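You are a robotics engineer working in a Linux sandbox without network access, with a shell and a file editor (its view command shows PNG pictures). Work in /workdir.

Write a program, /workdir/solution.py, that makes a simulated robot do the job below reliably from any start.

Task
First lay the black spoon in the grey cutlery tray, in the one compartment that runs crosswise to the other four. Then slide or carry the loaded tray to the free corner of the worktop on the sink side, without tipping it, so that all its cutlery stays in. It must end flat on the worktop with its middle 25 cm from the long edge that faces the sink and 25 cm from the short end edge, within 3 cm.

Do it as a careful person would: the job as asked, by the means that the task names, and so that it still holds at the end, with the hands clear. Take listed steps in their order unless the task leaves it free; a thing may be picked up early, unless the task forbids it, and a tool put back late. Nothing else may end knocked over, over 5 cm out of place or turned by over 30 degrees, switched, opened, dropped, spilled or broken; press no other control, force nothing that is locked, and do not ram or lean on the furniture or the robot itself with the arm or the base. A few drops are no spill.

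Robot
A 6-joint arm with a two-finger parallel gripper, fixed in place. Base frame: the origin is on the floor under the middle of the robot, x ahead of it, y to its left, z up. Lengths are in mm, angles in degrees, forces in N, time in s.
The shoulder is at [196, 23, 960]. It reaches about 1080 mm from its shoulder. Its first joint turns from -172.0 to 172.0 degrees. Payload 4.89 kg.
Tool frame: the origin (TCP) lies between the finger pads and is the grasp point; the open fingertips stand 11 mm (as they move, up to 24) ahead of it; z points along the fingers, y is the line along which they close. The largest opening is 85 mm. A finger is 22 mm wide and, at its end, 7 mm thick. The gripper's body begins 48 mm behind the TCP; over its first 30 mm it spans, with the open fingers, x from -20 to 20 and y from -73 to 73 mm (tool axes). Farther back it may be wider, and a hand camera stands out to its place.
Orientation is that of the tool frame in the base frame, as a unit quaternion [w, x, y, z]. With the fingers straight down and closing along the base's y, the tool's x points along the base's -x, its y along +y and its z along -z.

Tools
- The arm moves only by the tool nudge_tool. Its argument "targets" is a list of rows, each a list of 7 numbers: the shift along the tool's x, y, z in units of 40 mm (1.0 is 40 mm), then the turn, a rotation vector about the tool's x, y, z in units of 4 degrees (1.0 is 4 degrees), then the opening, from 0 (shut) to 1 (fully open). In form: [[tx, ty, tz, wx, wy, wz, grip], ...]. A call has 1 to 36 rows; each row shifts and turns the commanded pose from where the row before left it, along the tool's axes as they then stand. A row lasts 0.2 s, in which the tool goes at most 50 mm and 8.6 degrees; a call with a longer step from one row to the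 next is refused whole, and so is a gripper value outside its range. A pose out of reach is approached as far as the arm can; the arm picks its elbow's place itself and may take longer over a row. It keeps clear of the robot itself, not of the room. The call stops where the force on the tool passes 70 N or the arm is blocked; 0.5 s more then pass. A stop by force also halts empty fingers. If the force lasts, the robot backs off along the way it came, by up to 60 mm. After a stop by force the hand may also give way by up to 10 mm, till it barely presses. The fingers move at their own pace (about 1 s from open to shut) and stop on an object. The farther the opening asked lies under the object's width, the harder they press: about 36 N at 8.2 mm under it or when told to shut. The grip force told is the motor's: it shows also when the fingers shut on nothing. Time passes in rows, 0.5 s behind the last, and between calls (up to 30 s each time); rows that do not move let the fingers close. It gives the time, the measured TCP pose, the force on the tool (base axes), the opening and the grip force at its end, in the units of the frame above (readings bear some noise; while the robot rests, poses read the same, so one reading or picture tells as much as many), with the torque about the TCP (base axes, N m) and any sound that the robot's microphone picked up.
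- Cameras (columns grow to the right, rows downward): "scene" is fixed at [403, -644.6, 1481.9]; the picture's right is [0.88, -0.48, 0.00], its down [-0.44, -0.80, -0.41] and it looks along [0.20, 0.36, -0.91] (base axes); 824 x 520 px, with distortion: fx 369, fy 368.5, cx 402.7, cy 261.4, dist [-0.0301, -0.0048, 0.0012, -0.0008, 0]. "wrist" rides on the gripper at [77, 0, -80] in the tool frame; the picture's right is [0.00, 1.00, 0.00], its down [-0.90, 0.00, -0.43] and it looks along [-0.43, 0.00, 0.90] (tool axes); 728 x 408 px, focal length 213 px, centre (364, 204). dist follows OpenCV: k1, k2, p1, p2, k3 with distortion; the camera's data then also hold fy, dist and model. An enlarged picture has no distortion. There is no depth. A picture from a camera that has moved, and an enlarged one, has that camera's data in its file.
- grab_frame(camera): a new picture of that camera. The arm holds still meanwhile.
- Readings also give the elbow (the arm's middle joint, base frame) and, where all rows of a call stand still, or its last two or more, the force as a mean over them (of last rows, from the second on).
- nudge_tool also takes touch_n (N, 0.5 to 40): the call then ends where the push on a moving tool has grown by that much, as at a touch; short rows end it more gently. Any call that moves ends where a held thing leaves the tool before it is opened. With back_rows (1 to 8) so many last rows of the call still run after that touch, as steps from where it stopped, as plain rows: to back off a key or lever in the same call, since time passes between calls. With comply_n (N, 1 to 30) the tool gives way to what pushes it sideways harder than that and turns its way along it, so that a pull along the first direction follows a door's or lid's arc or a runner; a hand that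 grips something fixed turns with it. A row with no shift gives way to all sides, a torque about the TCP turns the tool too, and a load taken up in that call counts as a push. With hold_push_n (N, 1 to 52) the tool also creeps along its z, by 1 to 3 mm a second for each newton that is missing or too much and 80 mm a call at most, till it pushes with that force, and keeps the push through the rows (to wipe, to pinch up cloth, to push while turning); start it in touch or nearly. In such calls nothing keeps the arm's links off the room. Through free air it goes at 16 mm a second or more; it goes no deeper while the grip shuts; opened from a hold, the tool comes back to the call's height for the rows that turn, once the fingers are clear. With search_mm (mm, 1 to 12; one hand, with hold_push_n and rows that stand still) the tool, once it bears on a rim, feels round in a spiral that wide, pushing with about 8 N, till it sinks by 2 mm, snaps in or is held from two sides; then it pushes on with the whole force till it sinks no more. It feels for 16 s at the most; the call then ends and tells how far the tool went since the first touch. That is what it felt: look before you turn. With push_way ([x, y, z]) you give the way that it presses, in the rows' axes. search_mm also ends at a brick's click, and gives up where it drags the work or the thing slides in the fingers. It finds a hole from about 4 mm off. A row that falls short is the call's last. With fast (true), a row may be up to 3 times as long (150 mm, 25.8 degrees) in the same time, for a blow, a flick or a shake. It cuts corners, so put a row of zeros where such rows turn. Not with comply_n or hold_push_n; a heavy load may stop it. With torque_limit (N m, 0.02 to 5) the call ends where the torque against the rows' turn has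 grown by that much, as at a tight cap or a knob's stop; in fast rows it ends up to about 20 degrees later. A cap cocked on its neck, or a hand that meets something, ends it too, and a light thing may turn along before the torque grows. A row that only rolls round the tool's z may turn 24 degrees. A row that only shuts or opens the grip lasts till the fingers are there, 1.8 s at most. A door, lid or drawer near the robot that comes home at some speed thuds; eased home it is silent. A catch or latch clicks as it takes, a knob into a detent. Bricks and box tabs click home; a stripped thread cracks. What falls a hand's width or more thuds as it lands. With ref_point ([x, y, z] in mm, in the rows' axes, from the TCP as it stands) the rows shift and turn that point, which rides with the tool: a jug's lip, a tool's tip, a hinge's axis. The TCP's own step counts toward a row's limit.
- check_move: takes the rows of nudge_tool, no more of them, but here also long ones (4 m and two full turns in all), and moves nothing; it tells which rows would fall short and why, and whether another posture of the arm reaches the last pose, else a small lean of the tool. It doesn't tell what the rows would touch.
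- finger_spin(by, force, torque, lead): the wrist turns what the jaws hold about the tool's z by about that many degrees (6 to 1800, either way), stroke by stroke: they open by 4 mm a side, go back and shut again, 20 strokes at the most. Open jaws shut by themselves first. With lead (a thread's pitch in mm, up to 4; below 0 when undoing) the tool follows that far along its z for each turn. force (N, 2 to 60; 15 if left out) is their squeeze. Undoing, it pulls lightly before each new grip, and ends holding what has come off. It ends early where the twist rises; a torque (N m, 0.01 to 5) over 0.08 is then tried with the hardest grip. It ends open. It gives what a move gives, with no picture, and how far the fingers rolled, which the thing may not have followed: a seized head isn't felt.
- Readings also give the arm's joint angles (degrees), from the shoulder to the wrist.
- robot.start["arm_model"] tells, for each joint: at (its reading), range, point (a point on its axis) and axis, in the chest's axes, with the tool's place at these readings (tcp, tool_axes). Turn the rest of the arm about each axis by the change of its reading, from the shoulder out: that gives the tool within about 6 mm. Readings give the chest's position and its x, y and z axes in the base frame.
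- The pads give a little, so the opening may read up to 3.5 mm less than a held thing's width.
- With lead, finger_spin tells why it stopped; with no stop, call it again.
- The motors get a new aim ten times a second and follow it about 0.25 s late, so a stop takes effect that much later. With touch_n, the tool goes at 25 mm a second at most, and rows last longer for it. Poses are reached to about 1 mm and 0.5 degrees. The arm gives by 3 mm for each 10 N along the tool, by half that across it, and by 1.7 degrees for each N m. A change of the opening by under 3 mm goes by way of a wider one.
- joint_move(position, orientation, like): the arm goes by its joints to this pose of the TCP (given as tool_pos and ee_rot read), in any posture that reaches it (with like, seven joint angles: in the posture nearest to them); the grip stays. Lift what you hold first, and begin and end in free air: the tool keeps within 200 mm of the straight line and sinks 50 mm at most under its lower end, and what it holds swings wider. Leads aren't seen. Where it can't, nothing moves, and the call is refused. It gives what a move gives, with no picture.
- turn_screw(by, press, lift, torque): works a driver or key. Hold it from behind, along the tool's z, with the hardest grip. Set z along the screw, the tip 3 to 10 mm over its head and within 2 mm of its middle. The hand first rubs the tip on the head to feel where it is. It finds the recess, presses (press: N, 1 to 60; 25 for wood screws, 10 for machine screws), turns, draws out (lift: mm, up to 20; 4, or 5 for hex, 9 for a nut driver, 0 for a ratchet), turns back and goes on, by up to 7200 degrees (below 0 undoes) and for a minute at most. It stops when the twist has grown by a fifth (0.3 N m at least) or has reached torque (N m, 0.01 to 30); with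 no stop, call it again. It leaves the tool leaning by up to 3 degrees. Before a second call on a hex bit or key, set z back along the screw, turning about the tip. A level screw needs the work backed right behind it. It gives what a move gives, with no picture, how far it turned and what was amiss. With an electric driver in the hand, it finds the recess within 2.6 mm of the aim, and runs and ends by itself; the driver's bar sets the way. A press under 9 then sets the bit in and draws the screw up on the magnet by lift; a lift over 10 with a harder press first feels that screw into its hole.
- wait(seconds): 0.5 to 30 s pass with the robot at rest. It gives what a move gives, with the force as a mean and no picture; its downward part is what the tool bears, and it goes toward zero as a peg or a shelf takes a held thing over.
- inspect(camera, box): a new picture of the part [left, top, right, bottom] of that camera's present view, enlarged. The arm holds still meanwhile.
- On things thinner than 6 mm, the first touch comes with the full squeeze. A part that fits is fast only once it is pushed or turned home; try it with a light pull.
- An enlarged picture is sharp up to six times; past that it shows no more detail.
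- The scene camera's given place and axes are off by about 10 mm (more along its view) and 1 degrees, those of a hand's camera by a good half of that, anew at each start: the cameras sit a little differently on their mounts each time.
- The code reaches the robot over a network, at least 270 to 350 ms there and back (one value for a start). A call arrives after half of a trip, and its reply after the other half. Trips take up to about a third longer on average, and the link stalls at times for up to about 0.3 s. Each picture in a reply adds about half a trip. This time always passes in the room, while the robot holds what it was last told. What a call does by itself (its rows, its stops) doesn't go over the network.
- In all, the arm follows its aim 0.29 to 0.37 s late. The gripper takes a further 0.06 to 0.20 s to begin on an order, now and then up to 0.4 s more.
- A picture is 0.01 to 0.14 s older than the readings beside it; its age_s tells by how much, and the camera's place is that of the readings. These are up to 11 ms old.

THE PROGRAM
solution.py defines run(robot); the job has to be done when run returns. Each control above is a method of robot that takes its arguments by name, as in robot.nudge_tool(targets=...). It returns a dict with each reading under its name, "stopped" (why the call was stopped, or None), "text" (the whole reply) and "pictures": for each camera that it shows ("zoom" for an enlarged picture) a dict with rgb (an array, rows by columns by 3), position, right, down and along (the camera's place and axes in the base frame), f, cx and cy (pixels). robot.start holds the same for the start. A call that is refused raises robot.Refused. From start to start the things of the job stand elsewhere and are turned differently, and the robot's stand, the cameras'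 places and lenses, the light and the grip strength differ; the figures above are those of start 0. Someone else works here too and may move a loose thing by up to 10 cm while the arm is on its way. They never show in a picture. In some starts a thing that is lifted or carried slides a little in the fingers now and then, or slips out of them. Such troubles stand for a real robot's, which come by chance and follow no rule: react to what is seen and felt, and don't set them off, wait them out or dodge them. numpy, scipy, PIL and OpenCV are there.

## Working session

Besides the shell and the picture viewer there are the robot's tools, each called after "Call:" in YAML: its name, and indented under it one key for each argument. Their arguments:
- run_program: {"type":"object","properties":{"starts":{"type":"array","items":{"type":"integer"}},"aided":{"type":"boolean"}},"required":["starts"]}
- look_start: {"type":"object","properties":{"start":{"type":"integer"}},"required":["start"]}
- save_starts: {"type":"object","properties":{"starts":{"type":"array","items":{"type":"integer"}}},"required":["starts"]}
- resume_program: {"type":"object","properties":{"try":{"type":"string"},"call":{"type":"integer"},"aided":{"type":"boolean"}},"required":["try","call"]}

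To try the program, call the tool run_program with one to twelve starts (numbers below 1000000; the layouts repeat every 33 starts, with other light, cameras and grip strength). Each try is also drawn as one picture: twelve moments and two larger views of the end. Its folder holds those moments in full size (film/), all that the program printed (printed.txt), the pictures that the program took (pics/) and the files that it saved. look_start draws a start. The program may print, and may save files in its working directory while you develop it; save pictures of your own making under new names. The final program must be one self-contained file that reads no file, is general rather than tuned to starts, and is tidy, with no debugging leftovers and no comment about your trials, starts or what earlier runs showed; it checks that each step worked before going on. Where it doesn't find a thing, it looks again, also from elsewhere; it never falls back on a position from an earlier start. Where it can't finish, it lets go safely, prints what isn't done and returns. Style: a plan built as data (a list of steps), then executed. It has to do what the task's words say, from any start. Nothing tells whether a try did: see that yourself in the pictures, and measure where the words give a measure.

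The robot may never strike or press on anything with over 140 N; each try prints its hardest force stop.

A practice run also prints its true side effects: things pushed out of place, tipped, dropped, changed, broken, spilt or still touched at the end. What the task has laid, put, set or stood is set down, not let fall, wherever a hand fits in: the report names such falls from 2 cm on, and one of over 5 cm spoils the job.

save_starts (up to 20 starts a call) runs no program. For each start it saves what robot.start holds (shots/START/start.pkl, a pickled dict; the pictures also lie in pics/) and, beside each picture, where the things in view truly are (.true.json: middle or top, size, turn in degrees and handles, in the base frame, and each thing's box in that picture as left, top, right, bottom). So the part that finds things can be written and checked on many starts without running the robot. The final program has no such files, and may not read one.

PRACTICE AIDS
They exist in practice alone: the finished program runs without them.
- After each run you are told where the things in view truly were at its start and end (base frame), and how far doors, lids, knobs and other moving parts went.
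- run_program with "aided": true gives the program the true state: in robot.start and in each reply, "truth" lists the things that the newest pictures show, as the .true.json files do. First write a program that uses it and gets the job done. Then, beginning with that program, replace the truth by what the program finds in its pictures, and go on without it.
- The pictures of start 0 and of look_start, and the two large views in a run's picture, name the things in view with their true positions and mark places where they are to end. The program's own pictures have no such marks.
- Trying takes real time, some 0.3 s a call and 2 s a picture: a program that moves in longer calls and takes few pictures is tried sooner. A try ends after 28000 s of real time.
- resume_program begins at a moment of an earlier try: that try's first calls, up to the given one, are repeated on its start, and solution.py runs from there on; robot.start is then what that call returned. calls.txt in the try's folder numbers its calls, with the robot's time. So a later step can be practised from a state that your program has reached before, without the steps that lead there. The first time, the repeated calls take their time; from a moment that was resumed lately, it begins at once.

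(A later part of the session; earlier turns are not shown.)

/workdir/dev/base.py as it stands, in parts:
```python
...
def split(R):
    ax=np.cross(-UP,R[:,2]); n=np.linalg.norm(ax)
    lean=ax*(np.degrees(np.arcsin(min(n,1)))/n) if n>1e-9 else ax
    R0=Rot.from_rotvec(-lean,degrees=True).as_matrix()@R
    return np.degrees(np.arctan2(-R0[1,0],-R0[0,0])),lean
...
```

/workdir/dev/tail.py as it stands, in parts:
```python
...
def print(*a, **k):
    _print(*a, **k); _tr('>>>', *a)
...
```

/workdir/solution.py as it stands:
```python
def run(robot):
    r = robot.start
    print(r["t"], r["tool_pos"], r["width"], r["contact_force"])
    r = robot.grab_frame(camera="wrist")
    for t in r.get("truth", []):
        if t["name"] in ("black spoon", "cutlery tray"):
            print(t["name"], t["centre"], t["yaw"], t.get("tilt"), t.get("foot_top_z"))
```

Call:
resume_program:
  try: "039_start175"
  call: 42
  aided: true

```text
start 175: the program ran to its end; ended at 115 s after 1 calls; force stops 0; side effects: spoon is still touched; picture: runs/042_start175/film.png
truly, at the start (base frame, mm): black spoon middle [650.0, -639.0, 925.0], turned -160.0 degrees; tray top [669.0, -515.0, 918.0], turned 180.0 degrees; cutlery tray middle [669.0, -377.0, 939.0], turned 180.0 degrees; peninsula worktop top [715.0, -470.0, 914.0], turned 180.0 degrees; fork middle [619.0, -344.0, 929.0], turned 90.0 degrees; fork middle [651.0, -344.0, 929.0], turned 90.0 degrees; dessert spoon middle [703.0, -344.0, 927.0], turned 90.0 degrees; plastic board middle [940.0, -180.0, 919.0], turned -88.0 degrees
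truly, at the end (base frame, mm): black spoon middle [628.0, -598.0, 996.0], turned 177.0 degrees; tray top [669.0, -515.0, 918.0], turned 180.0 degrees; cutlery tray middle [669.0, -377.0, 939.0], turned 180.0 degrees; peninsula worktop top [715.0, -470.0, 914.0], turned 180.0 degrees; fork middle [619.0, -344.0, 929.0], turned 90.0 degrees; fork middle [651.0, -344.0, 929.0], turned 90.0 degrees; oxtail piece middle [892.0, -751.0, 999.0], turned 164.0 degrees; dessert spoon middle [703.0, -344.0, 927.0], turned 90.0 degrees; glass mixing bowl middle [960.0, -744.0, 982.0], turned -180.0 degrees; wooden spoon middle [710.0, -980.0, 922.0], turned 100.0 degrees; oxtail piece middle [970.0, -803.0, 993.0], turned -107.0 degrees; curry jar flip lid middle [1044.0, -608.0, 1071.0], turned to 152.0 degrees (shut 0.0, open 170.0); curry jar cap middle [1065.0, -550.0, 1047.0], turned -110.0 degrees; curry jar inner flap middle [1068.0, -542.0, 1055.0], turned to -0.0 degrees (shut 0.0, open 110.0)
truly, parts that move: curry jar flip lid turns from 0 (shut) to 170 (open) degrees: 152 at the start, 152 to 152 on the way, 152 at the end; curry jar inner flap turns from 0 (shut) to 110 (open) degrees: -0 at the start, -0 to -0 on the way, -0 at the end
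114.1 [624.0, -606.0, 1019.4] 3.1 [0.1, -0.3, -0.4]
black spoon [628.0, -598.0, 996.0] 177.0 90 [938.0, 1053.0]
cutlery tray [669.0, -377.0, 939.0] 180.0 0 [914.0, 964.0]
```

Call:
resume_program:
  try: "039_start175"
  call: 43
  aided: true

```text
start 175: the program ran to its end; ended at 117 s after 1 calls; force stops 0; side effects: spoon is still touched; picture: runs/043_start175/film.png
truly, at the start (base frame, mm): black spoon middle [650.0, -639.0, 925.0], turned -160.0 degrees; tray top [669.0, -515.0, 918.0], turned 180.0 degrees; cutlery tray middle [669.0, -377.0, 939.0], turned 180.0 degrees; peninsula worktop top [715.0, -470.0, 914.0], turned 180.0 degrees; fork middle [619.0, -344.0, 929.0], turned 90.0 degrees; fork middle [651.0, -344.0, 929.0], turned 90.0 degrees; dessert spoon middle [703.0, -344.0, 927.0], turned 90.0 degrees; plastic board middle [940.0, -180.0, 919.0], turned -88.0 degrees
truly, at the end (base frame, mm): black spoon middle [665.0, -509.0, 995.0], turned -179.0 degrees; tray top [675.0, -461.0, 918.0], turned 177.0 degrees; cutlery tray middle [682.0, -324.0, 939.0], turned 177.0 degrees; peninsula worktop top [715.0, -470.0, 914.0], turned 180.0 degrees; fork middle [666.0, -290.0, 929.0], turned 87.0 degrees; fork middle [634.0, -289.0, 929.0], turned 87.0 degrees; dessert spoon middle [718.0, -293.0, 927.0], turned 87.0 degrees; oxtail piece middle [892.0, -751.0, 999.0], turned 164.0 degrees; oxtail piece middle [957.0, -670.0, 994.0], turned -152.0 degrees; oxtail piece middle [955.0, -739.0, 943.0], turned 34.0 degrees; glass mixing bowl middle [960.0, -744.0, 982.0], turned -180.0 degrees; curry jar flip lid middle [1044.0, -608.0, 1071.0], turned to 152.0 degrees (shut 0.0, open 170.0); oxtail piece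 middle [999.0, -723.0, 989.0], turned -18.0 degrees; oxtail piece middle [970.0, -803.0, 993.0], turned -107.0 degrees; oxtail piece middle [977.0, -806.0, 954.0], turned -59.0 degrees; oxtail piece middle [1027.0, -764.0, 954.0], turned -8.0 degrees
truly, parts that move: curry jar flip lid turns from 0 (shut) to 170 (open) degrees: 152 at the start, 152 to 152 on the way, 152 at the end; curry jar inner flap turns from 0 (shut) to 110 (open) degrees: -0 at the start, -0 to -0 on the way, -0 at the end
116.3 [661.3, -516.8, 1019.5] 3.2 [-0.5, -0.7, 0.2]
black spoon [665.0, -509.0, 995.0] -179.0 85 [936.0, 1054.0]
cutlery tray [682.0, -324.0, 939.0] 177.0 0 [914.0, 964.0]
```

Call:
resume_program:
  try: "039_start175"
  call: 40
  aided: true

```text
start 175: the program ran to its end; ended at 110 s after 1 calls; force stops 0; side effects: spoon is still touched; picture: runs/044_start175/film.png
truly, at the start (base frame, mm): black spoon middle [650.0, -639.0, 925.0], turned -160.0 degrees; tray top [669.0, -515.0, 918.0], turned 180.0 degrees; cutlery tray middle [669.0, -377.0, 939.0], turned 180.0 degrees; peninsula worktop top [715.0, -470.0, 914.0], turned 180.0 degrees; fork middle [619.0, -344.0, 929.0], turned 90.0 degrees; fork middle [651.0, -344.0, 929.0], turned 90.0 degrees; dessert spoon middle [703.0, -344.0, 927.0], turned 90.0 degrees; plastic board middle [940.0, -180.0, 919.0], turned -88.0 degrees
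truly, at the end (base frame, mm): black spoon middle [649.0, -639.0, 925.0], turned -160.0 degrees; tray top [669.0, -515.0, 918.0], turned 180.0 degrees; cutlery tray middle [669.0, -377.0, 939.0], turned 180.0 degrees; peninsula worktop top [715.0, -470.0, 914.0], turned 180.0 degrees; oxtail piece middle [892.0, -751.0, 999.0], turned 164.0 degrees; oxtail piece middle [957.0, -670.0, 994.0], turned -152.0 degrees; fork middle [651.0, -344.0, 929.0], turned 90.0 degrees; fork middle [619.0, -344.0, 929.0], turned 90.0 degrees; wooden spoon middle [710.0, -980.0, 922.0], turned 100.0 degrees; dessert spoon middle [703.0, -344.0, 927.0], turned 90.0 degrees; glass mixing bowl middle [960.0, -744.0, 982.0], turned -180.0 degrees; oxtail piece middle [970.0, -803.0, 993.0], turned -107.0 degrees; curry jar flip lid middle [1044.0, -608.0, 1071.0], turned to 152.0 degrees (shut 0.0, open 170.0); curry powder jar middle [1065.0, -550.0, 983.0], turned -110.0 degrees; curry jar cap middle [1065.0, -550.0, 1047.0], turned -110.0 degrees; curry jar inner flap middle [1068.0, -542.0, 1055.0], turned to -0.0 degrees (shut 0.0, open 110.0)
truly, parts that move: curry jar inner flap turns from 0 (shut) to 110 (open) degrees: -0 at the start, -0 to -0 on the way, -0 at the end; curry jar flip lid turns from 0 (shut) to 170 (open) degrees: 152 at the start, 152 to 152 on the way, 152 at the end
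109.4 [646.5, -639.3, 946.3] 6.4 [-0.2, 0.7, 0.3]
black spoon [649.0, -639.0, 925.0] -160.0 0 [914.0, 936.0]
cutlery tray [669.0, -377.0, 939.0] 180.0 0 [914.0, 964.0]
```

```bash
cd /workdir; cp dev/clean_038.py solution.py; python - <<'E'
import glob,re
rows=[]
for f in sorted(glob.glob('runs/0[123]*/trace.txt')):
    L=open(f).read().splitlines(); g=w=None
    for i,l in enumerate(L):
        if 'Grasp' in l: g=re.sub(r'\.0\b','',l.strip()[6:])
        if ' ms ' in l: lie=re.search(r"spoon\d",l); lie=lie and lie.group()
        if l.startswith('    width') and any(x.startswith('carry the spoon') for x in L[i+1:i+2]): w=float(l.split()[1])
        if l.startswith('lay the spoon') and w:
            m=re.search(r' w ([0-9.]+)',L[i+1]); nxt=L[i+2][:60] if i+2<len(L) else ''
            if m: rows.append((f[5:-10],lie,g,w,float(m.group(1)),nxt))
print(len(rows))
import numpy as np
d=np.array([r[3]-r[4] for r in rows if r[4]>1.2]); print(np.sort(d).round(1))
for r in rows:
    if r[4]>1.2 and (abs(r[3]-r[4])>.8 or r[3]<5): print(r)
E
```

```text
Traceback (most recent call last):
  File "<stdin>", line 11, in <module>
NameError: name 'lie' is not defined
```

```bash
cd /workdir; python - <<'E'
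import glob,re
rows=[]
for f in sorted(glob.glob('runs/0[123]*/trace.txt')):
    L=open(f).read().splitlines(); g=w=lie=None
    for i,l in enumerate(L):
        if 'Grasp' in l: g=re.sub(r'\.0\b','',l.strip()[6:])[:40]
        if ' ms ' in l: lie=re.search(r"spoon\d",l); lie=lie and lie.group()
        if l.startswith('    width') and any(x.startswith('carry the spoon') for x in L[i+1:i+2]): w=float(l.split()[1])
        if l.startswith('lay the spoon') and w and i+1<len(L):
            m=re.search(r' w ([0-9.]+)',L[i+1]); nxt=L[i+2][:90] if i+2<len(L) else ''
            if m: rows.append((f[5:-10],lie,g,w,float(m.group(1)),nxt))
print(len(rows))
import numpy as np
d=np.array([r[3]-r[4] for r in rows if r[4]>1.2]); print(np.sort(d).round(1))
for r in rows:
    if r[4]>1.2 and (abs(r[3]-r[4])>.8 or r[3]<5): print(r)
E
```

```text
83
[0.  0.  0.  0.  0.  0.  0.  0.  0.  0.  0.  0.  0.  0.  0.  0.  0.  0.
 0.  0.  0.  0.  0.  0.  0.  0.  0.  0.  0.  0.  0.  0.  0.  0.  0.  0.
 0.  0.  0.  0.  0.  0.  0.  0.  0.  0.  0.  0.  0.  0.  0.  0.  0.  0.
 0.  0.  0.  0.  0.  0.  0.  0.  0.  0.  0.  0.  0.  0.  0.  2.8 3.3 3.4
 4.2 4.6]
('013_start8', None, 'along=-25, tip_height=4, opening=20, pit', 6.9, 2.3, 'see the spoon in the compartment t 216.6')
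('014_start8', 'spoon0', '[5, 12, 20, 0, 0, 0]', 2.6, 2.6, 'see the spoon in the compartment t 255.7')
('017_start10', 'spoon0', '[5, 12, 14, 0, 0, 180]', 6.4, 3.0, 'see the spoon in the compartment t 300.7')
('017_start11', 'spoon0', '[5, 12, 14, 0, 5, 180]', 6.4, 3.1, 'see the spoon in the compartment t 289.5')
('034_start2114', 'spoon0', '[5, 1, 30, 0, 0, 0]', 6.6, 2.4, 'see the spoon in the compartment t 374.0')
('037_start158', 'spoon0', '[20, 1, 20, -6, 0, 180]', 5.4, 2.6, '>>> Could not lay the spoon in the compartment: the spoon met something above the compartm')
```

```bash
cd /workdir; md5sum solution.py dev/clean_038.py; ls dev | head -80; wc -l dev/p*.py
```

```text
c21255fe02b3f343a1df7aed5f906ece  solution.py
c21255fe02b3f343a1df7aed5f906ece  dev/clean_038.py
aided.py
base.py
build.sh
cal.pkl
caltail.py
clean_018.py
clean_035.py
clean_038.py
conf.pkl
core.py
core_035.py
crop.py
data.py
drop.py
e158.py
e158b.py
e175.py
e_cache.py
e_conf.py
e_guess.py
e_match.py
e_mount.py
e_new.py
e_var.py
e_var2.py
e_var3.py
ends.py
ends_035.png
feats.pkl
fit1.py
fit2.py
fits.pkl
fp.pkl
g2.py
g3.py
geo.py
glare.py
layouts.pkl
lenient.py
lib_motion.py
m.png
m2.png
mont.py
mount.pkl
mounts.pkl
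moves.py
new.pkl
ov.py
p1_head.py
p2_before.py
p2_vision.py
p3_arm.py
p4_before.py
p4_job.py
probe.py
probe2.py
probe3.py
reach.py
rect.py
scenes0.png
scenes1.png
scenes2.png
scenes3.png
scenes4.png
scenes5.png
sheet.py
show.py
sp.py
sub.py
t_askew.py
t_cal.py
t_cal2.py
t_dbg.py
t_fp.py
t_fp2.py
t_inplace.py
t_layer.py
t_lie.py
t_loc.py
t_ms.py
  129 dev/p1_head.py
  318 dev/p2_before.py
  331 dev/p2_vision.py
  186 dev/p3_arm.py
  375 dev/p4_before.py
  377 dev/p4_job.py
    8 dev/probe.py
   19 dev/probe2.py
   16 dev/probe3.py
 1759 total
```

```bash
cd /workdir; cat dev/p4_job.py
```

```text
# ---------------------------------------------------------------- what is known

class Job:
    """The hand, and what it has found out so far."""

    def __init__(self, robot):
        self.robot, self.hand = robot, Hand(robot)
        self.mount = np.zeros(6)
        self.level = USUAL_WORKTOP_HEIGHT
        self.corner = self.tray = self.spoon = self.lie = self.grasp = None
        self.attempts = Counter()  # at gripping the spoon, in the compartment and out of it
        self.taken_from = None  # the tool's pose where the spoon in it was lifted

    def view(self):
        return View(self.robot.grab_frame(camera="wrist")["pictures"]["wrist"], self.mount)

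    def look(self, spot, distance, yaw, above=0.0):
        target = np.array([spot[0], spot[1], self.level + above])
        self.hand.move(aim(CAMERA + distance * SIGHT, target, yaw))
        return self.view()

    def confirm(self, outline, pose, thing):
        """The thing's pose as it shows from here, provided that it has stayed where it was."""
        found = fit([self.view()], outline, pose, [3.0, 3.0, 0.0, 1.5, 0.0], (6.0, 4.0, 3.0))
        if found.seen < 8:
            return pose
        if found.match < 0.6 or norm(found.pose.origin - pose.origin) > 9.0:
            raise Setback(f"the {thing} does not show where it was")
        return found.pose

    def rise(self):
        self.hand.rise_to(self.level + LIFT[2] + 5.0)

    def spoon_in_compartment(self):
        points = self.tray.local(self.spoon.world(self.lie.points))
        return bool(np.all((inside_tray(points) > 0.0) & (points[:, 1] < CROSS_DIVIDER_Y + 4.0)
                           & (points[:, 2] < RIM_HEIGHT - 10.0)))


# ---------------------------------------------------------------- the steps

def swing_to_front(job):
    """Swing the hand round the first joint; a straight line could meet the scene camera's mast."""
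    hand = job.hand
    while abs(bearing(hand.pose)) > 45.0:
        around = turn("z", -20.0 * np.sign(bearing(hand.pose)))
        hand.move(Pose(SHOULDER + around @ (hand.pose.origin - SHOULDER), hand.pose.axes))


def find_corner(job):
    spots = [job.corner.world([170.0, -110.0, 0.0])] if job.corner else []
    for spot in [*spots, *CORNER_SPOTS]:
        view = job.look(spot, 460.0, 90.0)
        found = locate(view, CORNER, job.level, range(-30, 31, 3), 0.0, job.corner)
        if found.good(17, 0.85):
            job.corner = found.pose
            return
    raise Setback("no corner shows")


def feel_worktop(job):
    """Touch the bare worktop near the corner with the fingertips."""
    hand = job.hand
    hand.fingers(0.0)
    above = aim(FINGERTIP, job.corner.world([130.0, -120.0, 60.0]), 0.0)
    hand.move(above)
    if hand.move(above.shifted(-120.0 * UP), CREEP, touch=3.0) < 3.0:
        raise Setback("the fingertips met nothing")
    job.level = hand.tip[2]
    job.rise()


def find_tray(job):
    """Find the tray, and measure it in a view from over its middle."""
    spots = [job.tray] if job.tray else []
    for spot in spots + [job.corner.carrying(Pose.level([x, y, 0.0], 0.0)) for x, y in TRAY_SPOTS]:
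        for _ in range(3):
            view = job.look(spot.origin, 400.0, nearest(spot.yaw, 0.0, 180.0), RIM_HEIGHT)
            found = locate(view, TRAY, job.level, range(0, 360, 3), 8.0, job.tray)
            if not found.good(22, 0.65):
                break
            if found.good(56, 0.75) and norm((found.pose.origin - spot.origin)[:2]) < 40.0:
                job.tray = found.pose.flat_at(job.level)
                return
            spot = found.pose
    raise Setback("no tray shows")


def calibrate(job):
    """Work out how the camera sits on its mount, from views of the tray from several sides."""
    views = [job.look(job.tray.origin + [0.0, aside, 0.0], distance, yaw, RIM_HEIGHT)
             for aside, distance, yaw in CALIBRATION_VIEWS]
    yaws = job.tray.yaw + np.array([-3.0, 0.0, 3.0])
    sightings = [locate(view, TRAY, job.level, yaws, 8.0, job.tray).pose for view in views]
    slack = [20.0, 20.0, 0.0, 3.0, 0.0]
    found = fit(views, TRAY, job.tray, slack, mount=job.mount, sightings=sightings)
    if not found.good(200, 0.7):
        raise Setback("the views of the tray do not agree")
    job.mount, job.tray = found.mount, found.pose


def measure_spoon(job, rough):
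    """The spoon's fit to two close views, which also tell whether it lies on something."""
    side = rough.axes[:, 1] * (1.0 if rough.local(job.tray.origin)[1] < 0.0 else -1.0)
    yaw = nearest(rough.yaw, heading(rough.origin), 180.0)
    views = [job.look(rough.origin + offset * side, 300.0, yaw) for offset in (65.0, 0.0)]
    ranked = []
    for height in (0.0, 22.0, 45.0):
        for guess in sight_spoon(views[1], job.level + height):
            free = fit(views, guess.outline, guess.pose, [15.0, 15.0, 15.0, 5.0, 10.0])
            in_tray = inside_tray(job.tray.local(free.pose.origin)) > WALL_WIDTH
            flat = free.pose.flat_at(job.level + FLOOR_HEIGHT * in_tray)
            resting = fit(views, guess.outline, flat, [15.0, 15.0, 0.0, 5.0, 0.0])
            ranked += [(resting.gap, resting), (free.gap + 0.2, free)]
    ranked = [(rank, found) for rank, found in ranked if found.good(50, 0.6)]
    return min(ranked, key=lambda pair: pair[0])[1] if ranked else None


def find_spoon(job):
    beside_tray = job.corner.local(job.tray.origin)[1]
    spots = [job.spoon.origin] if job.spoon else []
    for spot in spots + [job.corner.world([x, beside_tray + y, 0.0]) for x, y in SPOON_SPOTS]:
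        with suppress(Setback):
            sighted = sight_spoon(job.look(spot, 400.0, 0.0), job.level)
            found = sighted and measure_spoon(job, sighted[0].pose)
            if found:
                job.lie, job.spoon = found.outline, found.pose
                return
    raise Setback("no black spoon shows")


def choose_grasp(job):
    """Choose the best grip that has room and reach.

    A spoon that has fallen into the compartment is taken up and set down again; it stays as it
    is only where no grip gets it.
    """
    in_place = job.spoon_in_compartment()
    attempt = job.attempts[in_place]
    job.attempts[in_place] += 1
    favoured = FAVOURED_GRASPS[attempt % len(FAVOURED_GRASPS)]

    def cost(grasp):
        return grasp.cost(*favoured) + abs(nearest(job.spoon.yaw + grasp.flip, 0.0)) / 180.0

    def feasible(grasp):
        tool = grasp.on(job.spoon)
        return (headroom(tool, grasp.opening, job.tray) > 0.5 and in_reach(tool.shifted(LIFT))
                and any(grasp.laying(job.tray)))

    job.grasp = None
    if not (in_place and attempt >= len(FAVOURED_GRASPS)):
        grasps = (Grasp(job.lie, *way) for way in WAYS_TO_GRASP)
        grasps = sorted((grasp for grasp in grasps if grasp.depth > 3.5), key=cost)
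        job.grasp = next(filter(feasible, grasps), None)


def spoon_is_hemmed_in(job):
    """Whether a wall of the tray leaves no room for the fingers at a spoon that has to be moved."""
    middle = job.tray.local(job.spoon.origin)
    on_worktop = middle[2] < 1.0
    return (inside_tray(middle) > -32.0 and not job.spoon_in_compartment()
            and (on_worktop or not job.grasp))


def draw_spoon_clear(job):
    """Set the shut fingertips into the spoon's bowl and draw it away from the wall beside it."""
    hand = job.hand
    bowl = job.spoon.world(job.lie.frame.world(BOWL))
    middle = job.tray.local(job.spoon.origin)
    if inside_tray(middle) > RIM_WIDTH / 2.0:
        away, lean = job.tray.axes[:, 1] * np.sign(COMPARTMENT[1] - middle[1]), 0.0
        pull = away * ((job.tray.world(COMPARTMENT) - bowl) @ away + 10.0)
    else:
        axis = np.argmax(np.abs(middle[:2]) - TRAY_HALF)
        away, lean = job.tray.axes[:, axis] * np.sign(middle[axis]), 15.0
        pull = away * 60.0
    farther = max(bowl, bowl + pull, key=lambda point: norm(point - SHOULDER))
    yaw = nearest(heading(away), heading(bowl), 180.0)
    above = aim(FINGERTIP, farther + LIFT, yaw, lean * np.cross(UP, away)).shifted(bowl - farther)
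    hand.fingers(0.0)
    hand.settle_at(above)
    if hand.move(above.shifted(-LIFT - BOWL[2] * UP), CREEP, touch=3.0) > 35.0:
        raise Setback("the fingertips met something above the spoon")
    hand.move(hand.pose.shifted(pull - 0.5 * UP), CREEP, touch=10.0)
    job.rise()
    for look_again in (find_tray, find_spoon, choose_grasp):
        look_again(job)
    if spoon_is_hemmed_in(job):
        raise Setback("there is still no room beside it")


def spoon_is_to_be_laid(job):
    return job.grasp is not None or not job.spoon_in_compartment()


def grip_spoon(job):
    hand = job.hand
    if not job.grasp:
        raise Setback("no grip on it has room and reach")
    hand.fingers(job.grasp.opening)
    hand.move(job.grasp.on(job.spoon).shifted(LIFT))
    job.spoon = job.confirm(job.lie, job.spoon, "spoon")
    tool = job.grasp.on(job.spoon)
    hand.settle_at(tool.shifted(LIFT))
    if hand.move(tool, CREEP, touch=3.0) > 5.0:
        raise Setback("the fingers met something on the way down")
    job.confirm(job.lie, job.spoon, "spoon")
    hand.pinch("spoon")


def laying_pose(job):
    yaw, _ = attitude(job.hand.pose)
    tool = min(job.grasp.laying(job.tray), key=lambda t: abs(attitude(t)[0] - yaw), default=None)
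    if not tool:
        raise Setback("the compartment is out of reach")
    return tool


def carry_spoon(job):
    """Lift the spoon, turn it beside the tray and bring it over the compartment."""
    hand = job.hand
    job.taken_from = hand.pose
    if job.spoon_in_compartment():
        hand.move(job.taken_from.shifted(SMALL_LIFT), CARRY / 2.0)
    else:
        above = laying_pose(job).shifted(LIFT)
        aside = [above.shifted(job.tray.axes @ [x, -90.0, 0.0]) for x in (0.0, -40.0, -80.0)]
        hand.move(job.taken_from.shifted(LIFT), CARRY / 2.0)
        hand.move(next(filter(in_reach, aside), above), CARRY)
        hand.move(above, CARRY)
        job.tray = job.confirm(TRAY, job.tray, "tray")
    if not hand.holding:
        raise Setback("the spoon is no longer in the hand")


def lay_spoon(job):
    hand = job.hand
    if hand.move(laying_pose(job), CREEP, touch=7.0) > 12.0:
        raise Setback("the spoon met something above the compartment's floor")
    if not hand.holding:
        raise Setback("the spoon is no longer in the hand")
    hand.fingers(RELEASE_OPENING)
    job.taken_from = None
    job.rise()


def check_spoon(job):
    find_tray(job)
    job.spoon = job.tray.carrying(Pose.level(COMPARTMENT, 0.0))
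    find_spoon(job)
    if not job.spoon_in_compartment():
        raise Setback("it lies elsewhere")


def tray_route(job):
    """The tray's poses on its way: square and at its distance from the long edge, then home."""
    yaw = nearest(job.corner.yaw, job.tray.yaw, 90.0)
    beside = job.corner.local(job.tray.origin)[1]
    return [Pose.level(job.corner.world([GOAL[0], y, 0.0]), yaw) for y in (beside, GOAL[1])]


def grip_tray(job):
    """Pinch a lengthwise divider from above, over the cutlery."""
    hand = job.hand
    height = DIVIDER_HEIGHT - 15.0 + FINGERTIP[2]
    grips = [Pose(np.array([x, y, height]), tool_axes(yaw, np.zeros(3)))
             for yaw in (90.0, -90.0) for y in (-20.0, 60.0) for x in DIVIDERS_X]
    grips = [grip for grip in grips if all(in_reach(tray.carrying(grip).shifted(0.8 * LIFT))
                                           for tray in [job.tray, *tray_route(job)])]
    if not grips:
        raise Setback("the tray is out of reach")
    hand.fingers(26.0)
    hand.move(job.tray.carrying(grips[0]).shifted(0.8 * LIFT))
    job.tray = job.confirm(TRAY, job.tray, "tray")
    tool = job.tray.carrying(grips[0])
    hand.settle_at(tool.shifted(0.8 * LIFT))
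    if hand.move(tool, CREEP, touch=3.0) > 5.0:
        raise Setback("the fingers met something on the way down")
    job.confirm(TRAY, job.tray, "tray")
    hand.pinch("divider")


def slide_tray(job):
    hand = job.hand
    grip = Pose(job.tray.local(hand.pose.origin), job.tray.axes.T @ hand.pose.axes)
    for tray in tray_route(job):
        if hand.move(tray.carrying(grip), CREEP, touch=25.0) > 10.0:
            raise Setback("something held the tray back")
        if not hand.holding:
            raise Setback("the tray is no longer in the hand")
        job.tray = tray
    hand.fingers(26.0)
    job.rise()


def check_tray(job):
    find_tray(job)
    place = job.corner.local(job.tray.origin)
    print(f"The tray's middle is {place[0]:.0f} mm from the long edge "
          f"and {-place[1]:.0f} mm from the end edge.")
    if norm((place - GOAL)[:2]) > GOAL_TOLERANCE:
        raise Setback("that is too far from its place")


def let_go(job):
    """Put a lifted spoon back where it was taken from, open the hand and lift it clear."""
    hand, failures = job.hand, (Setback, job.robot.Refused)
    if hand.holding and job.taken_from:
        with suppress(*failures):
            job.rise()
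            hand.move(job.taken_from.shifted(LIFT), CARRY)
            hand.move(job.taken_from, CREEP, touch=4.0)
    with suppress(*failures):
        if hand.holding or job.taken_from:
            hand.fingers(max(RELEASE_OPENING, hand.readings["width"] + 8.0))
        job.rise()
    job.taken_from = None


# ---------------------------------------------------------------- the plan

@dataclass(frozen=True)
class Step:
    name: str
    action: Callable
    retry_from: Optional[str] = None  # the step to go back to after a setback; else this one
    tries: int = 3
    when: Callable = lambda job: True
    optional: bool = False  # the job goes on without it once its tries are used up


PLAN = [
    Step("swing the hand to the front", swing_to_front),
    Step("find the worktop's free corner", find_corner),
    Step("feel the worktop's height", feel_worktop, "find the worktop's free corner"),
    Step("find the tray", find_tray),
    Step("calibrate the hand camera", calibrate, "find the tray"),
    Step("measure the corner", find_corner),
    Step("measure the tray", find_tray),
    Step("find the spoon", find_spoon, "measure the tray"),
    Step("choose a grip on the spoon", choose_grasp),
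    Step("draw the spoon clear of the wall", draw_spoon_clear, "measure the tray", 6,
         when=spoon_is_hemmed_in, optional=True),
    Step("grip the spoon", grip_spoon, "measure the tray", 20, when=spoon_is_to_be_laid),
    Step("carry the spoon to the tray", carry_spoon, "measure the tray", 20,
         when=spoon_is_to_be_laid),
    Step("lay the spoon in the compartment", lay_spoon, "measure the tray", 12,
         when=spoon_is_to_be_laid),
    Step("see the spoon in the compartment", check_spoon, "measure the tray"),
    Step("look at the tray again", find_tray),
    Step("grip the tray", grip_tray, "look at the tray again", 5),
    Step("slide the tray to the corner", slide_tray, "look at the tray again", 5),
    Step("see the tray in its place", check_tray, "look at the tray again", 4),
    Step("see the spoon still in the compartment", check_spoon, "measure the tray", 2),
]


def run(robot):
    job, setbacks = Job(robot), Counter()
    names = [step.name for step in PLAN]
    index = 0
    while index < len(PLAN):
        step = PLAN[index]
        try:
            if setbacks[step.name] < step.tries and step.when(job):
                step.action(job)
            index += 1
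        except (Setback, robot.Refused) as reason:
            print(f"Could not {step.name}: {reason}")
            let_go(job)
            setbacks[step.name] += 1
            if setbacks[step.name] >= step.tries and not step.optional:
                print("Not done:", "; ".join(names[index:]))
                return
            index = names.index(step.retry_from or step.name)
    print("Done: the spoon lies in the crosswise compartment and the tray stands at the corner.")
```

```bash
cd /workdir; cat dev/p3_arm.py; cat dev/p1_head.py; cat dev/build.sh dev/tail.py dev/ends.py dev/tr.sh; ls; ls runs 2>/dev/null | tail
```

```text
# ---------------------------------------------------------------- moving

def bearing(tool):
    """The first joint's angle for this pose of the tool."""
    wrist = tool.world(-HAND_LENGTH * UP) - SHOULDER
    return heading(wrist) - np.degrees(np.arcsin(min(1.0, WRIST_SIDE / norm(wrist[:2]))))


def tool_axes(yaw, lean):
    """Fingers down, turned by the yaw, then leant by a level rotation vector."""
    return twist(lean) @ turn("z", yaw) @ DOWNWARD


def attitude(tool):
    """The tool's yaw, counted the way that the last joint can turn, and its lean."""
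    axis = np.cross(-UP, tool.axes[:, 2])
    lean = axis * np.degrees(np.arcsin(min(1.0, norm(axis)))) / max(norm(axis), 1e-9)
    return nearest(heading(-twist(-lean) @ tool.axes[:, 0]), bearing(tool)), lean


def in_reach(tool):
    side = turn("z", bearing(tool))[:, 1]
    link = unit(np.cross(tool.axes[:, 2], side))
    wrist = tool.world(-HAND_LENGTH * UP) - WRIST_SIDE * side - WRIST_LINK * link
    return (norm(wrist - SHOULDER) < LONGEST_STRETCH
            and abs(attitude(tool)[0] - bearing(tool)) < WRIST_RANGE)


def aim(point, target, yaw, lean=np.zeros(3)):
    """A pose that puts a point of the tool at the target, leant outward as far as reach needs."""
    outward = np.cross(unit((target - SHOULDER) * [1.0, 1.0, 0.0]), UP)
    for extra in range(0, 50, 2):
        axes = tool_axes(yaw, lean + extra * outward)
        tool = Pose(target - axes @ point, axes)
        if in_reach(tool):
            return tool
    raise Setback("the place is out of reach")


class Hand:
    """The gripper, moved along straight lines in the base frame."""

    def __init__(self, robot):
        self.robot, self.readings, self.opening = robot, robot.start, FULL_OPENING

    @property
    def pose(self):
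        w, x, y, z = self.readings["ee_rot"]
        return Pose(np.array(self.readings["tool_pos"], float),
                    Rotation.from_quat([x, y, z, w]).as_matrix())

    @property
    def tip(self):
        return self.pose.world(FINGERTIP)

    @property
    def holding(self):
        return self.opening == 0.0 and self.readings["width"] > 1.2

    def send(self, steps, **options):
        rows = [[*map(float, step), self.opening / FULL_OPENING] for step in steps]
        self.readings = self.robot.nudge_tool(targets=rows, **options)
        return self.readings["stopped"]

    def fingers(self, opening):
        self.opening = opening
        self.send(np.zeros((3, 6)))

    def pinch(self, thing):
        self.fingers(0.0)
        if not self.holding or self.readings["width"] > 11.0:
            raise Setback(f"the fingers shut to {self.readings['width']} mm, not on the {thing}")

    def move(self, goal, pace=TRAVEL, touch=None):
        """Go straight to the goal; with `touch`, stop at that force. Tells the way left to go."""
        start = self.pose
        (yaw, lean), (goal_yaw, goal_lean) = attitude(start), attitude(goal)
        shift = goal.origin - start.origin
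        swing = abs(goal_yaw - yaw) + norm(goal_lean - lean)
        count = int(max(norm(shift), 5.5 * swing) / pace) + 1
        axes = [tool_axes(yaw + part * (goal_yaw - yaw), lean + part * (goal_lean - lean))
                for part in np.linspace(0.0, 1.0, count + 1)]
        steps = [[*(shift / count) @ a / 40.0,
                  *Rotation.from_matrix(a.T @ b).as_rotvec(degrees=True) / 4.0]
                 for a, b in zip(axes, axes[1:])] + [np.zeros(6)] * 2
        options = {"touch_n": touch} if touch else {}
        for part in np.array_split(steps, len(steps) // 36 + 1):
            stopped = self.send(part, **options)
            if stopped:
                break
        left = norm(goal.origin - self.pose.origin)
        if stopped and "as much as was asked" not in stopped:
            raise Setback(stopped)
        if not stopped and left > 15.0:
            raise Setback(f"the arm fell {left:.0f} mm short")
        return left

    def settle_at(self, goal, pace=TRAVEL):
        if self.move(goal, pace) > 0.7:
            self.move(goal, pace)

    def rise_to(self, height):
        if self.tip[2] < height - 5.0:
            above = np.array([*self.tip[:2], height])
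            self.move(aim(FINGERTIP, above, *attitude(self.pose)), CARRY / 2.0)


# ---------------------------------------------------------------- choosing a grip

def hand_underside(opening):
    """Points under the camera and under the fingers as they shut, in the tool's frame."""
    span = np.arange(-60.0 - opening / 2.0, 60.5 + opening / 2.0)
    x, y = (grid.ravel() for grid in np.meshgrid((-11.0, 0.0, 11.0), span))
    behind = np.interp(np.abs(y) - opening / 2.0, FINGER_OUT, FINGER_UP)
    fingers = FINGERTIP + np.column_stack([x, y, -behind])
    camera = CAMERA + list(itertools.product(range(-15, 16, 10), range(-20, 21, 5), [10]))
    return np.vstack([fingers, camera])


def inside_tray(points):
    """How far points in the tray's frame lie inside its outer rim; below 0 outside."""
    return np.min(TRAY_HALF - np.abs(points[..., :2]), axis=-1)


def headroom(tool, opening, tray, margin=2.5):
    """How much lower the hand could go before it meets the tray or the worktop."""
    points = tray.local(tool.world(hand_underside(opening)))
    x, y, z = points.T
    inside, lengthwise = inside_tray(points), y > CROSS_DIVIDER_Y
    from_divider = np.where(lengthwise, np.abs(x[:, None] - DIVIDERS_X).min(axis=1), np.inf)
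    from_divider = np.minimum(from_divider, np.abs(y - CROSS_DIVIDER_Y))
    heights = np.select(
        [inside < -margin, inside < WALL_WIDTH + margin, from_divider < 2.0 + margin],
        [0.0, RIM_HEIGHT + 4.0, DIVIDER_HEIGHT + 4.0], FLOOR_HEIGHT)
    return np.min(z - heights)


@dataclass(frozen=True)
class Grasp:
    """A way to take the spoon by its handle."""
    lie: Lie
    along: float
    tip_height: float
    opening: float
    pitch: float = 0.0
    roll: float = 0.0
    flip: float = 0.0

    @property
    def handle(self):
        return handle_points(self.lie.frame, self.along)

    @property
    def depth(self):
        """How far the fingertips reach down past the handle."""
        return self.handle[2] - self.tip_height

    def cost(self, along, tip_height, opening):
        return (0.02 * (self.along - along) ** 2 + abs(self.tip_height - tip_height)
                + 0.3 * abs(self.opening - opening) + 0.02 * self.pitch ** 2 + 0.1 * self.roll ** 2)

    def on(self, spoon, held=False):
        """The tool's pose on the spoon. Once held, the handle lies square to the pads."""
        back, ahead = handle_points(self.lie.frame, [self.along - 10.0, self.along + 10.0])
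        axes = (turn("z", heading(ahead - back))
                @ turn("XYZ", 0.0 if held else self.roll, self.pitch, self.flip) @ DOWNWARD)
        return spoon.carrying(Pose(self.handle + axes @ (self.depth * UP - FINGERTIP), axes))

    def laying(self, tray):
        """The tool's poses in reach that lay the spoon in the compartment, with room to open."""
        aside = self.handle * [0.0, 1.0, 0.0]
        for yaw in (0.0, 180.0):
            place = tray.carrying(Pose.level(COMPARTMENT, yaw))
            tool = self.on(Pose(place.world(-aside), place.axes), held=True)
            short = max(0.0, -headroom(tool, RELEASE_OPENING, tray))
            if short < 16.0 and in_reach(tool.shifted(LIFT)):
                yield tool.shifted(short * UP)


WAYS_TO_GRASP = list(itertools.product(
    (5.0, -10.0, 20.0, -30.0, -50.0), (8.0, 12.0, 4.0, 1.0), (30.0, 20.0, 14.0), range(-36, 37, 6),
    (0.0, -5.0, 5.0, -10.0, 10.0, -17.0, 17.0, -25.0, 25.0), (0.0, 180.0)))
# Each attempt favours the next of these: place along the handle, height of the tips, opening.
FAVOURED_GRASPS = ((5.0, 8.0, 30.0), (5.0, 1.0, 30.0), (-10.0, 4.0, 20.0), (20.0, 1.0, 20.0))


"""Lay the black spoon in the cutlery tray, then slide the tray to the worktop's free corner.

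Everything is found with the hand camera, by fitting the known outlines of the tray, the spoon
and the worktop's corner to its pictures. The robot stands in the aisle on the sink side, with
the worktop's free end to its left. Lengths are in mm, angles in degrees, forces in N.
"""
import copy
import itertools
from collections import Counter
from contextlib import suppress
from dataclasses import dataclass
from typing import Callable, Optional

import cv2
import numpy as np
from numpy.linalg import norm
from scipy.ndimage import gaussian_filter1d, maximum_filter
from scipy.optimize import least_squares
from scipy.spatial.transform import Rotation

UP = np.array([0.0, 0.0, 1.0])

# The goal, from the worktop's corner: x runs in from the long edge, y out over the end edge.
GOAL = np.array([250.0, -250.0, 0.0])
GOAL_TOLERANCE = 12.0

# The tray, from the middle of its underside; the crosswise compartment lies toward -y.
TRAY_HALF = np.array([145.0, 180.0])
RIM_WIDTH, WALL_WIDTH, RIM_HEIGHT = 7.5, 11.0, 50.0
DIVIDERS_X, CROSS_DIVIDER_Y, DIVIDER_HEIGHT = (0.0, -68.0, 68.0), -105.5, 47.0
FLOOR_HEIGHT = 4.0
COMPARTMENT = np.array([0.0, -139.0, FLOOR_HEIGHT])

# The spoon, from the surface under its middle; the bowl lies toward +x.
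BOWL = np.array([73.5, 0.0, 11.0])
BOWL_RADII = np.array([27.5, 20.0])
HANDLE_X = (-101.0, -90.0, -70.0, -50.0, -30.0, -10.0, 10.0, 30.0, 46.0)
HANDLE_Z = (2.0, 3.0, 6.0, 10.0, 14.0, 17.5, 19.5, 16.0, 11.0)
HANDLE_HALF_WIDTH = (3.0, 5.3, 5.3, 4.6, 3.8, 3.2, 2.7, 2.6, 3.5)
# It rests upright, upside down or against a wall on either side: roll, pitch, its frame's height.
SPOON_RESTS = ((0.0, 0.0, 0.0), (180.0, 5.7, 21.5), (78.0, -4.5, 11.5), (-78.0, -4.5, 11.5))

# The arm and its hand.
SHOULDER = np.array([60.0, 0.0, 960.0])  # on the first joint's axis
WRIST_SIDE, WRIST_LINK, HAND_LENGTH = 134.0, 100.0, 242.0
LONGEST_STRETCH = 803.0  # shoulder to wrist, with the elbow still a little bent
WRIST_RANGE = 160.0
DOWNWARD = np.diag([-1.0, 1.0, -1.0])
FULL_OPENING, RELEASE_OPENING = 85.0, 16.0
FINGERTIP = np.array([0.0, 0.0, 24.0])
FINGER_OUT = (0.0, 7.0, 11.0, 18.0, 32.0, 60.0)  # a finger's outer side: so far from its pad ...
FINGER_UP = (0.0, 0.0, 36.0, 42.0, 45.0, 70.0)  # ... it is so far behind the tip
CAMERA = np.array([77.0, 0.0, -80.0])
SIGHT = np.array([-0.12, 0.0, 0.99])  # the middle of what the camera sees past the fingers
FREE_ROWS = 220  # picture rows that the fingers never cover
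MOUNT_SLACK = np.array([5.0, 5.0, 5.0, 0.5, 0.5, 0.5])

# How the hand moves: mm a row, and the lift that takes it and its load over the tray's rim.
TRAVEL, CARRY, CREEP = 45.0, 30.0, 4.0
LIFT = 70.0 * UP
SMALL_LIFT = 12.0 * UP

# Where to look. The worktop's height only aims the first look; it is then felt.
USUAL_WORKTOP_HEIGHT = 900.0
CORNER_SPOTS = ((520.0, 240.0), (620.0, 240.0), (520.0, 400.0), (420.0, 100.0), (620.0, 60.0))
TRAY_SPOTS = ((280.0, -650.0), (160.0, -750.0), (400.0, -650.0), (250.0, -300.0), (250.0, -1000.0))
CALIBRATION_VIEWS = ((-140.0, 400.0, 0.0), (140.0, 400.0, 0.0), (0.0, 220.0, 0.0),
                     (0.0, 400.0, -100.0), (0.0, 400.0, 80.0))  # to the side, distance, yaw
SPOON_SPOTS = ((170.0, -330.0), (340.0, -330.0), (250.0, 0.0), (80.0, -150.0), (170.0, -600.0),
               (340.0, -600.0), (420.0, 0.0), (250.0, 300.0))  # from the edge, and from the tray


class Setback(Exception):
    """A step did not work out."""


# ---------------------------------------------------------------- geometry

def turn(order, *angles):
    return Rotation.from_euler(order, angles, degrees=True).as_matrix().reshape(3, 3)


def twist(rotation_vector):
    return Rotation.from_rotvec(rotation_vector, degrees=True).as_matrix()


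def heading(vector):
    return np.degrees(np.arctan2(vector[1], vector[0]))


def nearest(angle, reference, period=360.0):
    return angle - period * round((angle - reference) / period)


def unit(vectors):
    return vectors / norm(vectors, axis=-1, keepdims=True)


@dataclass(frozen=True)
class Pose:
    """A frame: its origin, and its axes as the columns of a matrix."""
    origin: np.ndarray
    axes: np.ndarray

    @classmethod
    def level(cls, origin, yaw):
        return cls(np.asarray(origin, float), turn("z", yaw))

    @property
    def yaw(self):
        return heading(self.axes[:, 0])

    def world(self, points):
        return self.origin + np.asarray(points) @ self.axes.T

    def local(self, points):
        return (np.asarray(points) - self.origin) @ self.axes

    def shifted(self, by):
        return Pose(self.origin + by, self.axes)

    def flat_at(self, height):
        return Pose.level([*self.origin[:2], height], self.yaw)

    def carrying(self, inner):
        """The pose in the base frame of a frame given in this one."""
        return Pose(self.world(inner.origin), self.axes @ inner.axes)


#!/bin/bash
cd /workdir; cat dev/p1_head.py dev/p2_vision.py dev/p3_arm.py dev/p4_job.py > dev/core.py
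cat dev/core.py "$@" > solution.py; python -c "import ast;ast.parse(open('solution.py').read())"; wc -l solution.py


# ======== development tracing (not part of the final program)
import json as _json, time as _time, sys as _sys
np.set_printoptions(precision=1, suppress=True, linewidth=200)
_T = {}; _log = []; _jobs = []
def _tr(*a):
    with open('trace.txt', 'a') as f: _print(*a, file=f)
_print = print
def print(*a, **k):
    _print(*a, **k); _tr('>>>', *a)
def _err(outline, pose):
    try:
        if isinstance(outline, Lie):
            t = _T['black spoon']; return np.r_[pose.world(outline.frame.world([0, 0, 10.5])) - t['centre'], nearest(pose.yaw - t['yaw'], 0), t['tilt']]
        if outline is TRAY:
            t = _T['cutlery tray']; return np.r_[pose.origin - [*t['centre'][:2], 914], nearest(pose.yaw - t['yaw'] + 180, 0)]
        w = _T['peninsula worktop']['top']; return np.r_[pose.origin - [w[0] - 415, w[1] + 770, 914], pose.yaw]
    except KeyError:
        return np.r_[pose.origin, pose.yaw]
def _nm(o): return 'spoon%d' % [l is o for l in LIES].index(True) if isinstance(o, Lie) else 'tray' if o is TRAY else 'corner'
def _view(self):
    r = self.robot.grab_frame(camera='wrist')
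    for t in r.get('truth', []): _T[t['name']] = t
    f = _sys._getframe(1); names = []
    while f and f.f_code.co_name != 'run': names.append(f.f_code.co_name); f = f.f_back
    _log.append(dict(name=[n for n in names if not n.startswith(('_', '<'))][-1], stack=names, truth=dict(_T), mount=list(self.mount), level=float(self.level), width=self.hand.readings['width']))
    _json.dump(_log, open('log.json', 'w'))
    return View(r['pictures']['wrist'], self.mount)
Job.view = _view
_fit = fit
def fit(views, outline, guess, slack, *a, **k):
    f = _fit(views, outline, guess, slack, *a, **k)
    caller = _sys._getframe(1).f_code.co_name
    if caller in ('confirm', 'calibrate'):
        _tr('   #%d' % (len(_log) - 1), caller, _nm(outline), _err(outline, f.pose), f.seen, round(f.match, 2), 'shift', round(norm(f.pose.origin - guess.origin), 1), f.mount if f.mount is not None else '')
    return f
_locate = locate
def locate(view, outline, *a):
    f = _locate(view, outline, *a); _tr('   #%d' % (len(_log) - 1), 'locate', _nm(outline), f.pose and _err(outline, f.pose), f.seen, round(f.match, 2)); return f
_sight = sight_spoon
def sight_spoon(view, h):
    p = _sight(view, h)
    if _sys._getframe(1).f_code.co_name == 'find_spoon': _tr('   #%d' % (len(_log) - 1), 'sight', p and (_nm(p[0].outline), _err(p[0].outline, p[0].pose), round(float(p[0].match), 2)))
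    return p
_ms = measure_spoon
def measure_spoon(job, rough):
    f = _ms(job, rough); _tr('   #%d' % (len(_log) - 1), 'ms', f and (_nm(f.outline), _err(f.outline, f.pose), round(float(f.match), 2), round(float(f.gap), 2), round(float(f.pose.origin[2] - job.level), 1)))
    return f
_move = Hand.move
def _mv(self, goal, pace=TRAVEL, touch=None):
    try:
        return _move(self, goal, pace, touch)
    finally:
        r = self.readings; e = self.pose.origin - goal.origin
        if touch or r['stopped'] or norm(e) > 6:
            _tr('   move', goal.origin, 'err', e, 'F', r['contact_force'], 'w', r['width'], 't', r['t'], (r['stopped'] or '')[:40])
Hand.move = _mv
_send = Hand.send
def _sd(self, steps, **o):
    s = _send(self, steps, **o)
    if o.get('touch_n', 0) > 20: _tr('      slide', self.readings['tool_pos'], self.readings['contact_force'])
    return s
Hand.send = _sd
def _wrap(step):
    def _act(job):
        _tr(step.name, 't', job.hand.readings['t'])
        step.action(job)
        if step.action in (choose_grasp, draw_spoon_clear): _tr('    Grasp', job.grasp and list(vars(job.grasp).values())[1:])
        if step.action is feel_worktop: _tr('    level', job.level)
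        if step.action in (grip_spoon, grip_tray): _tr('    width', job.hand.readings['width'])
    return Step(step.name, _act, step.retry_from, step.tries, step.when, step.optional)
PLAN[:] = map(_wrap, PLAN)
import sys,glob,cv2,numpy as np
ims=[]
for r in sorted(glob.glob('runs/%s_*'%sys.argv[1])):
    im=cv2.imread(r+'/film.png')[620:980,640:1280]; im=cv2.resize(im,(512,288),interpolation=cv2.INTER_AREA)
    cv2.putText(im,r.split('start')[1],(8,28),cv2.FONT_HERSHEY_SIMPLEX,1,(0,0,255),2); ims.append(im)
while len(ims)%3: ims.append(np.zeros_like(ims[0]))
cv2.imwrite('dev/ends_%s.png'%sys.argv[1],np.vstack([np.hstack(ims[i:i+3]) for i in range(0,len(ims),3)]))
#!/bin/bash
# tr.sh RUN [from-pattern] [to-pattern]
sed -n "/${2:-^}/,\$p" /workdir/runs/$1/trace.txt | awk -v to="${3:-NEVERMATCH}" '$0~to{exit}1' | sed -E 's/ +/ /g; s/array//; s/stopped in row [0-9]+: //; s/\.0([],)])/\1/g; s/measure_spoon spoon/ms/; s/; the commanded.*//' | cut -c1-125
dev
dev_bak_013
pics
runs
shots
solution.py
start0
039_start176
039_start177
039_start178
039_start179
039_start180
040_start175
041_start175
042_start175
043_start175
044_start175
```

```bash
cd /workdir; python dev/ends.py 038; python dev/ends.py 039; ls dev/ends*
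```

```text
dev/ends.py
dev/ends_035.png
dev/ends_038.png
dev/ends_039.png
```

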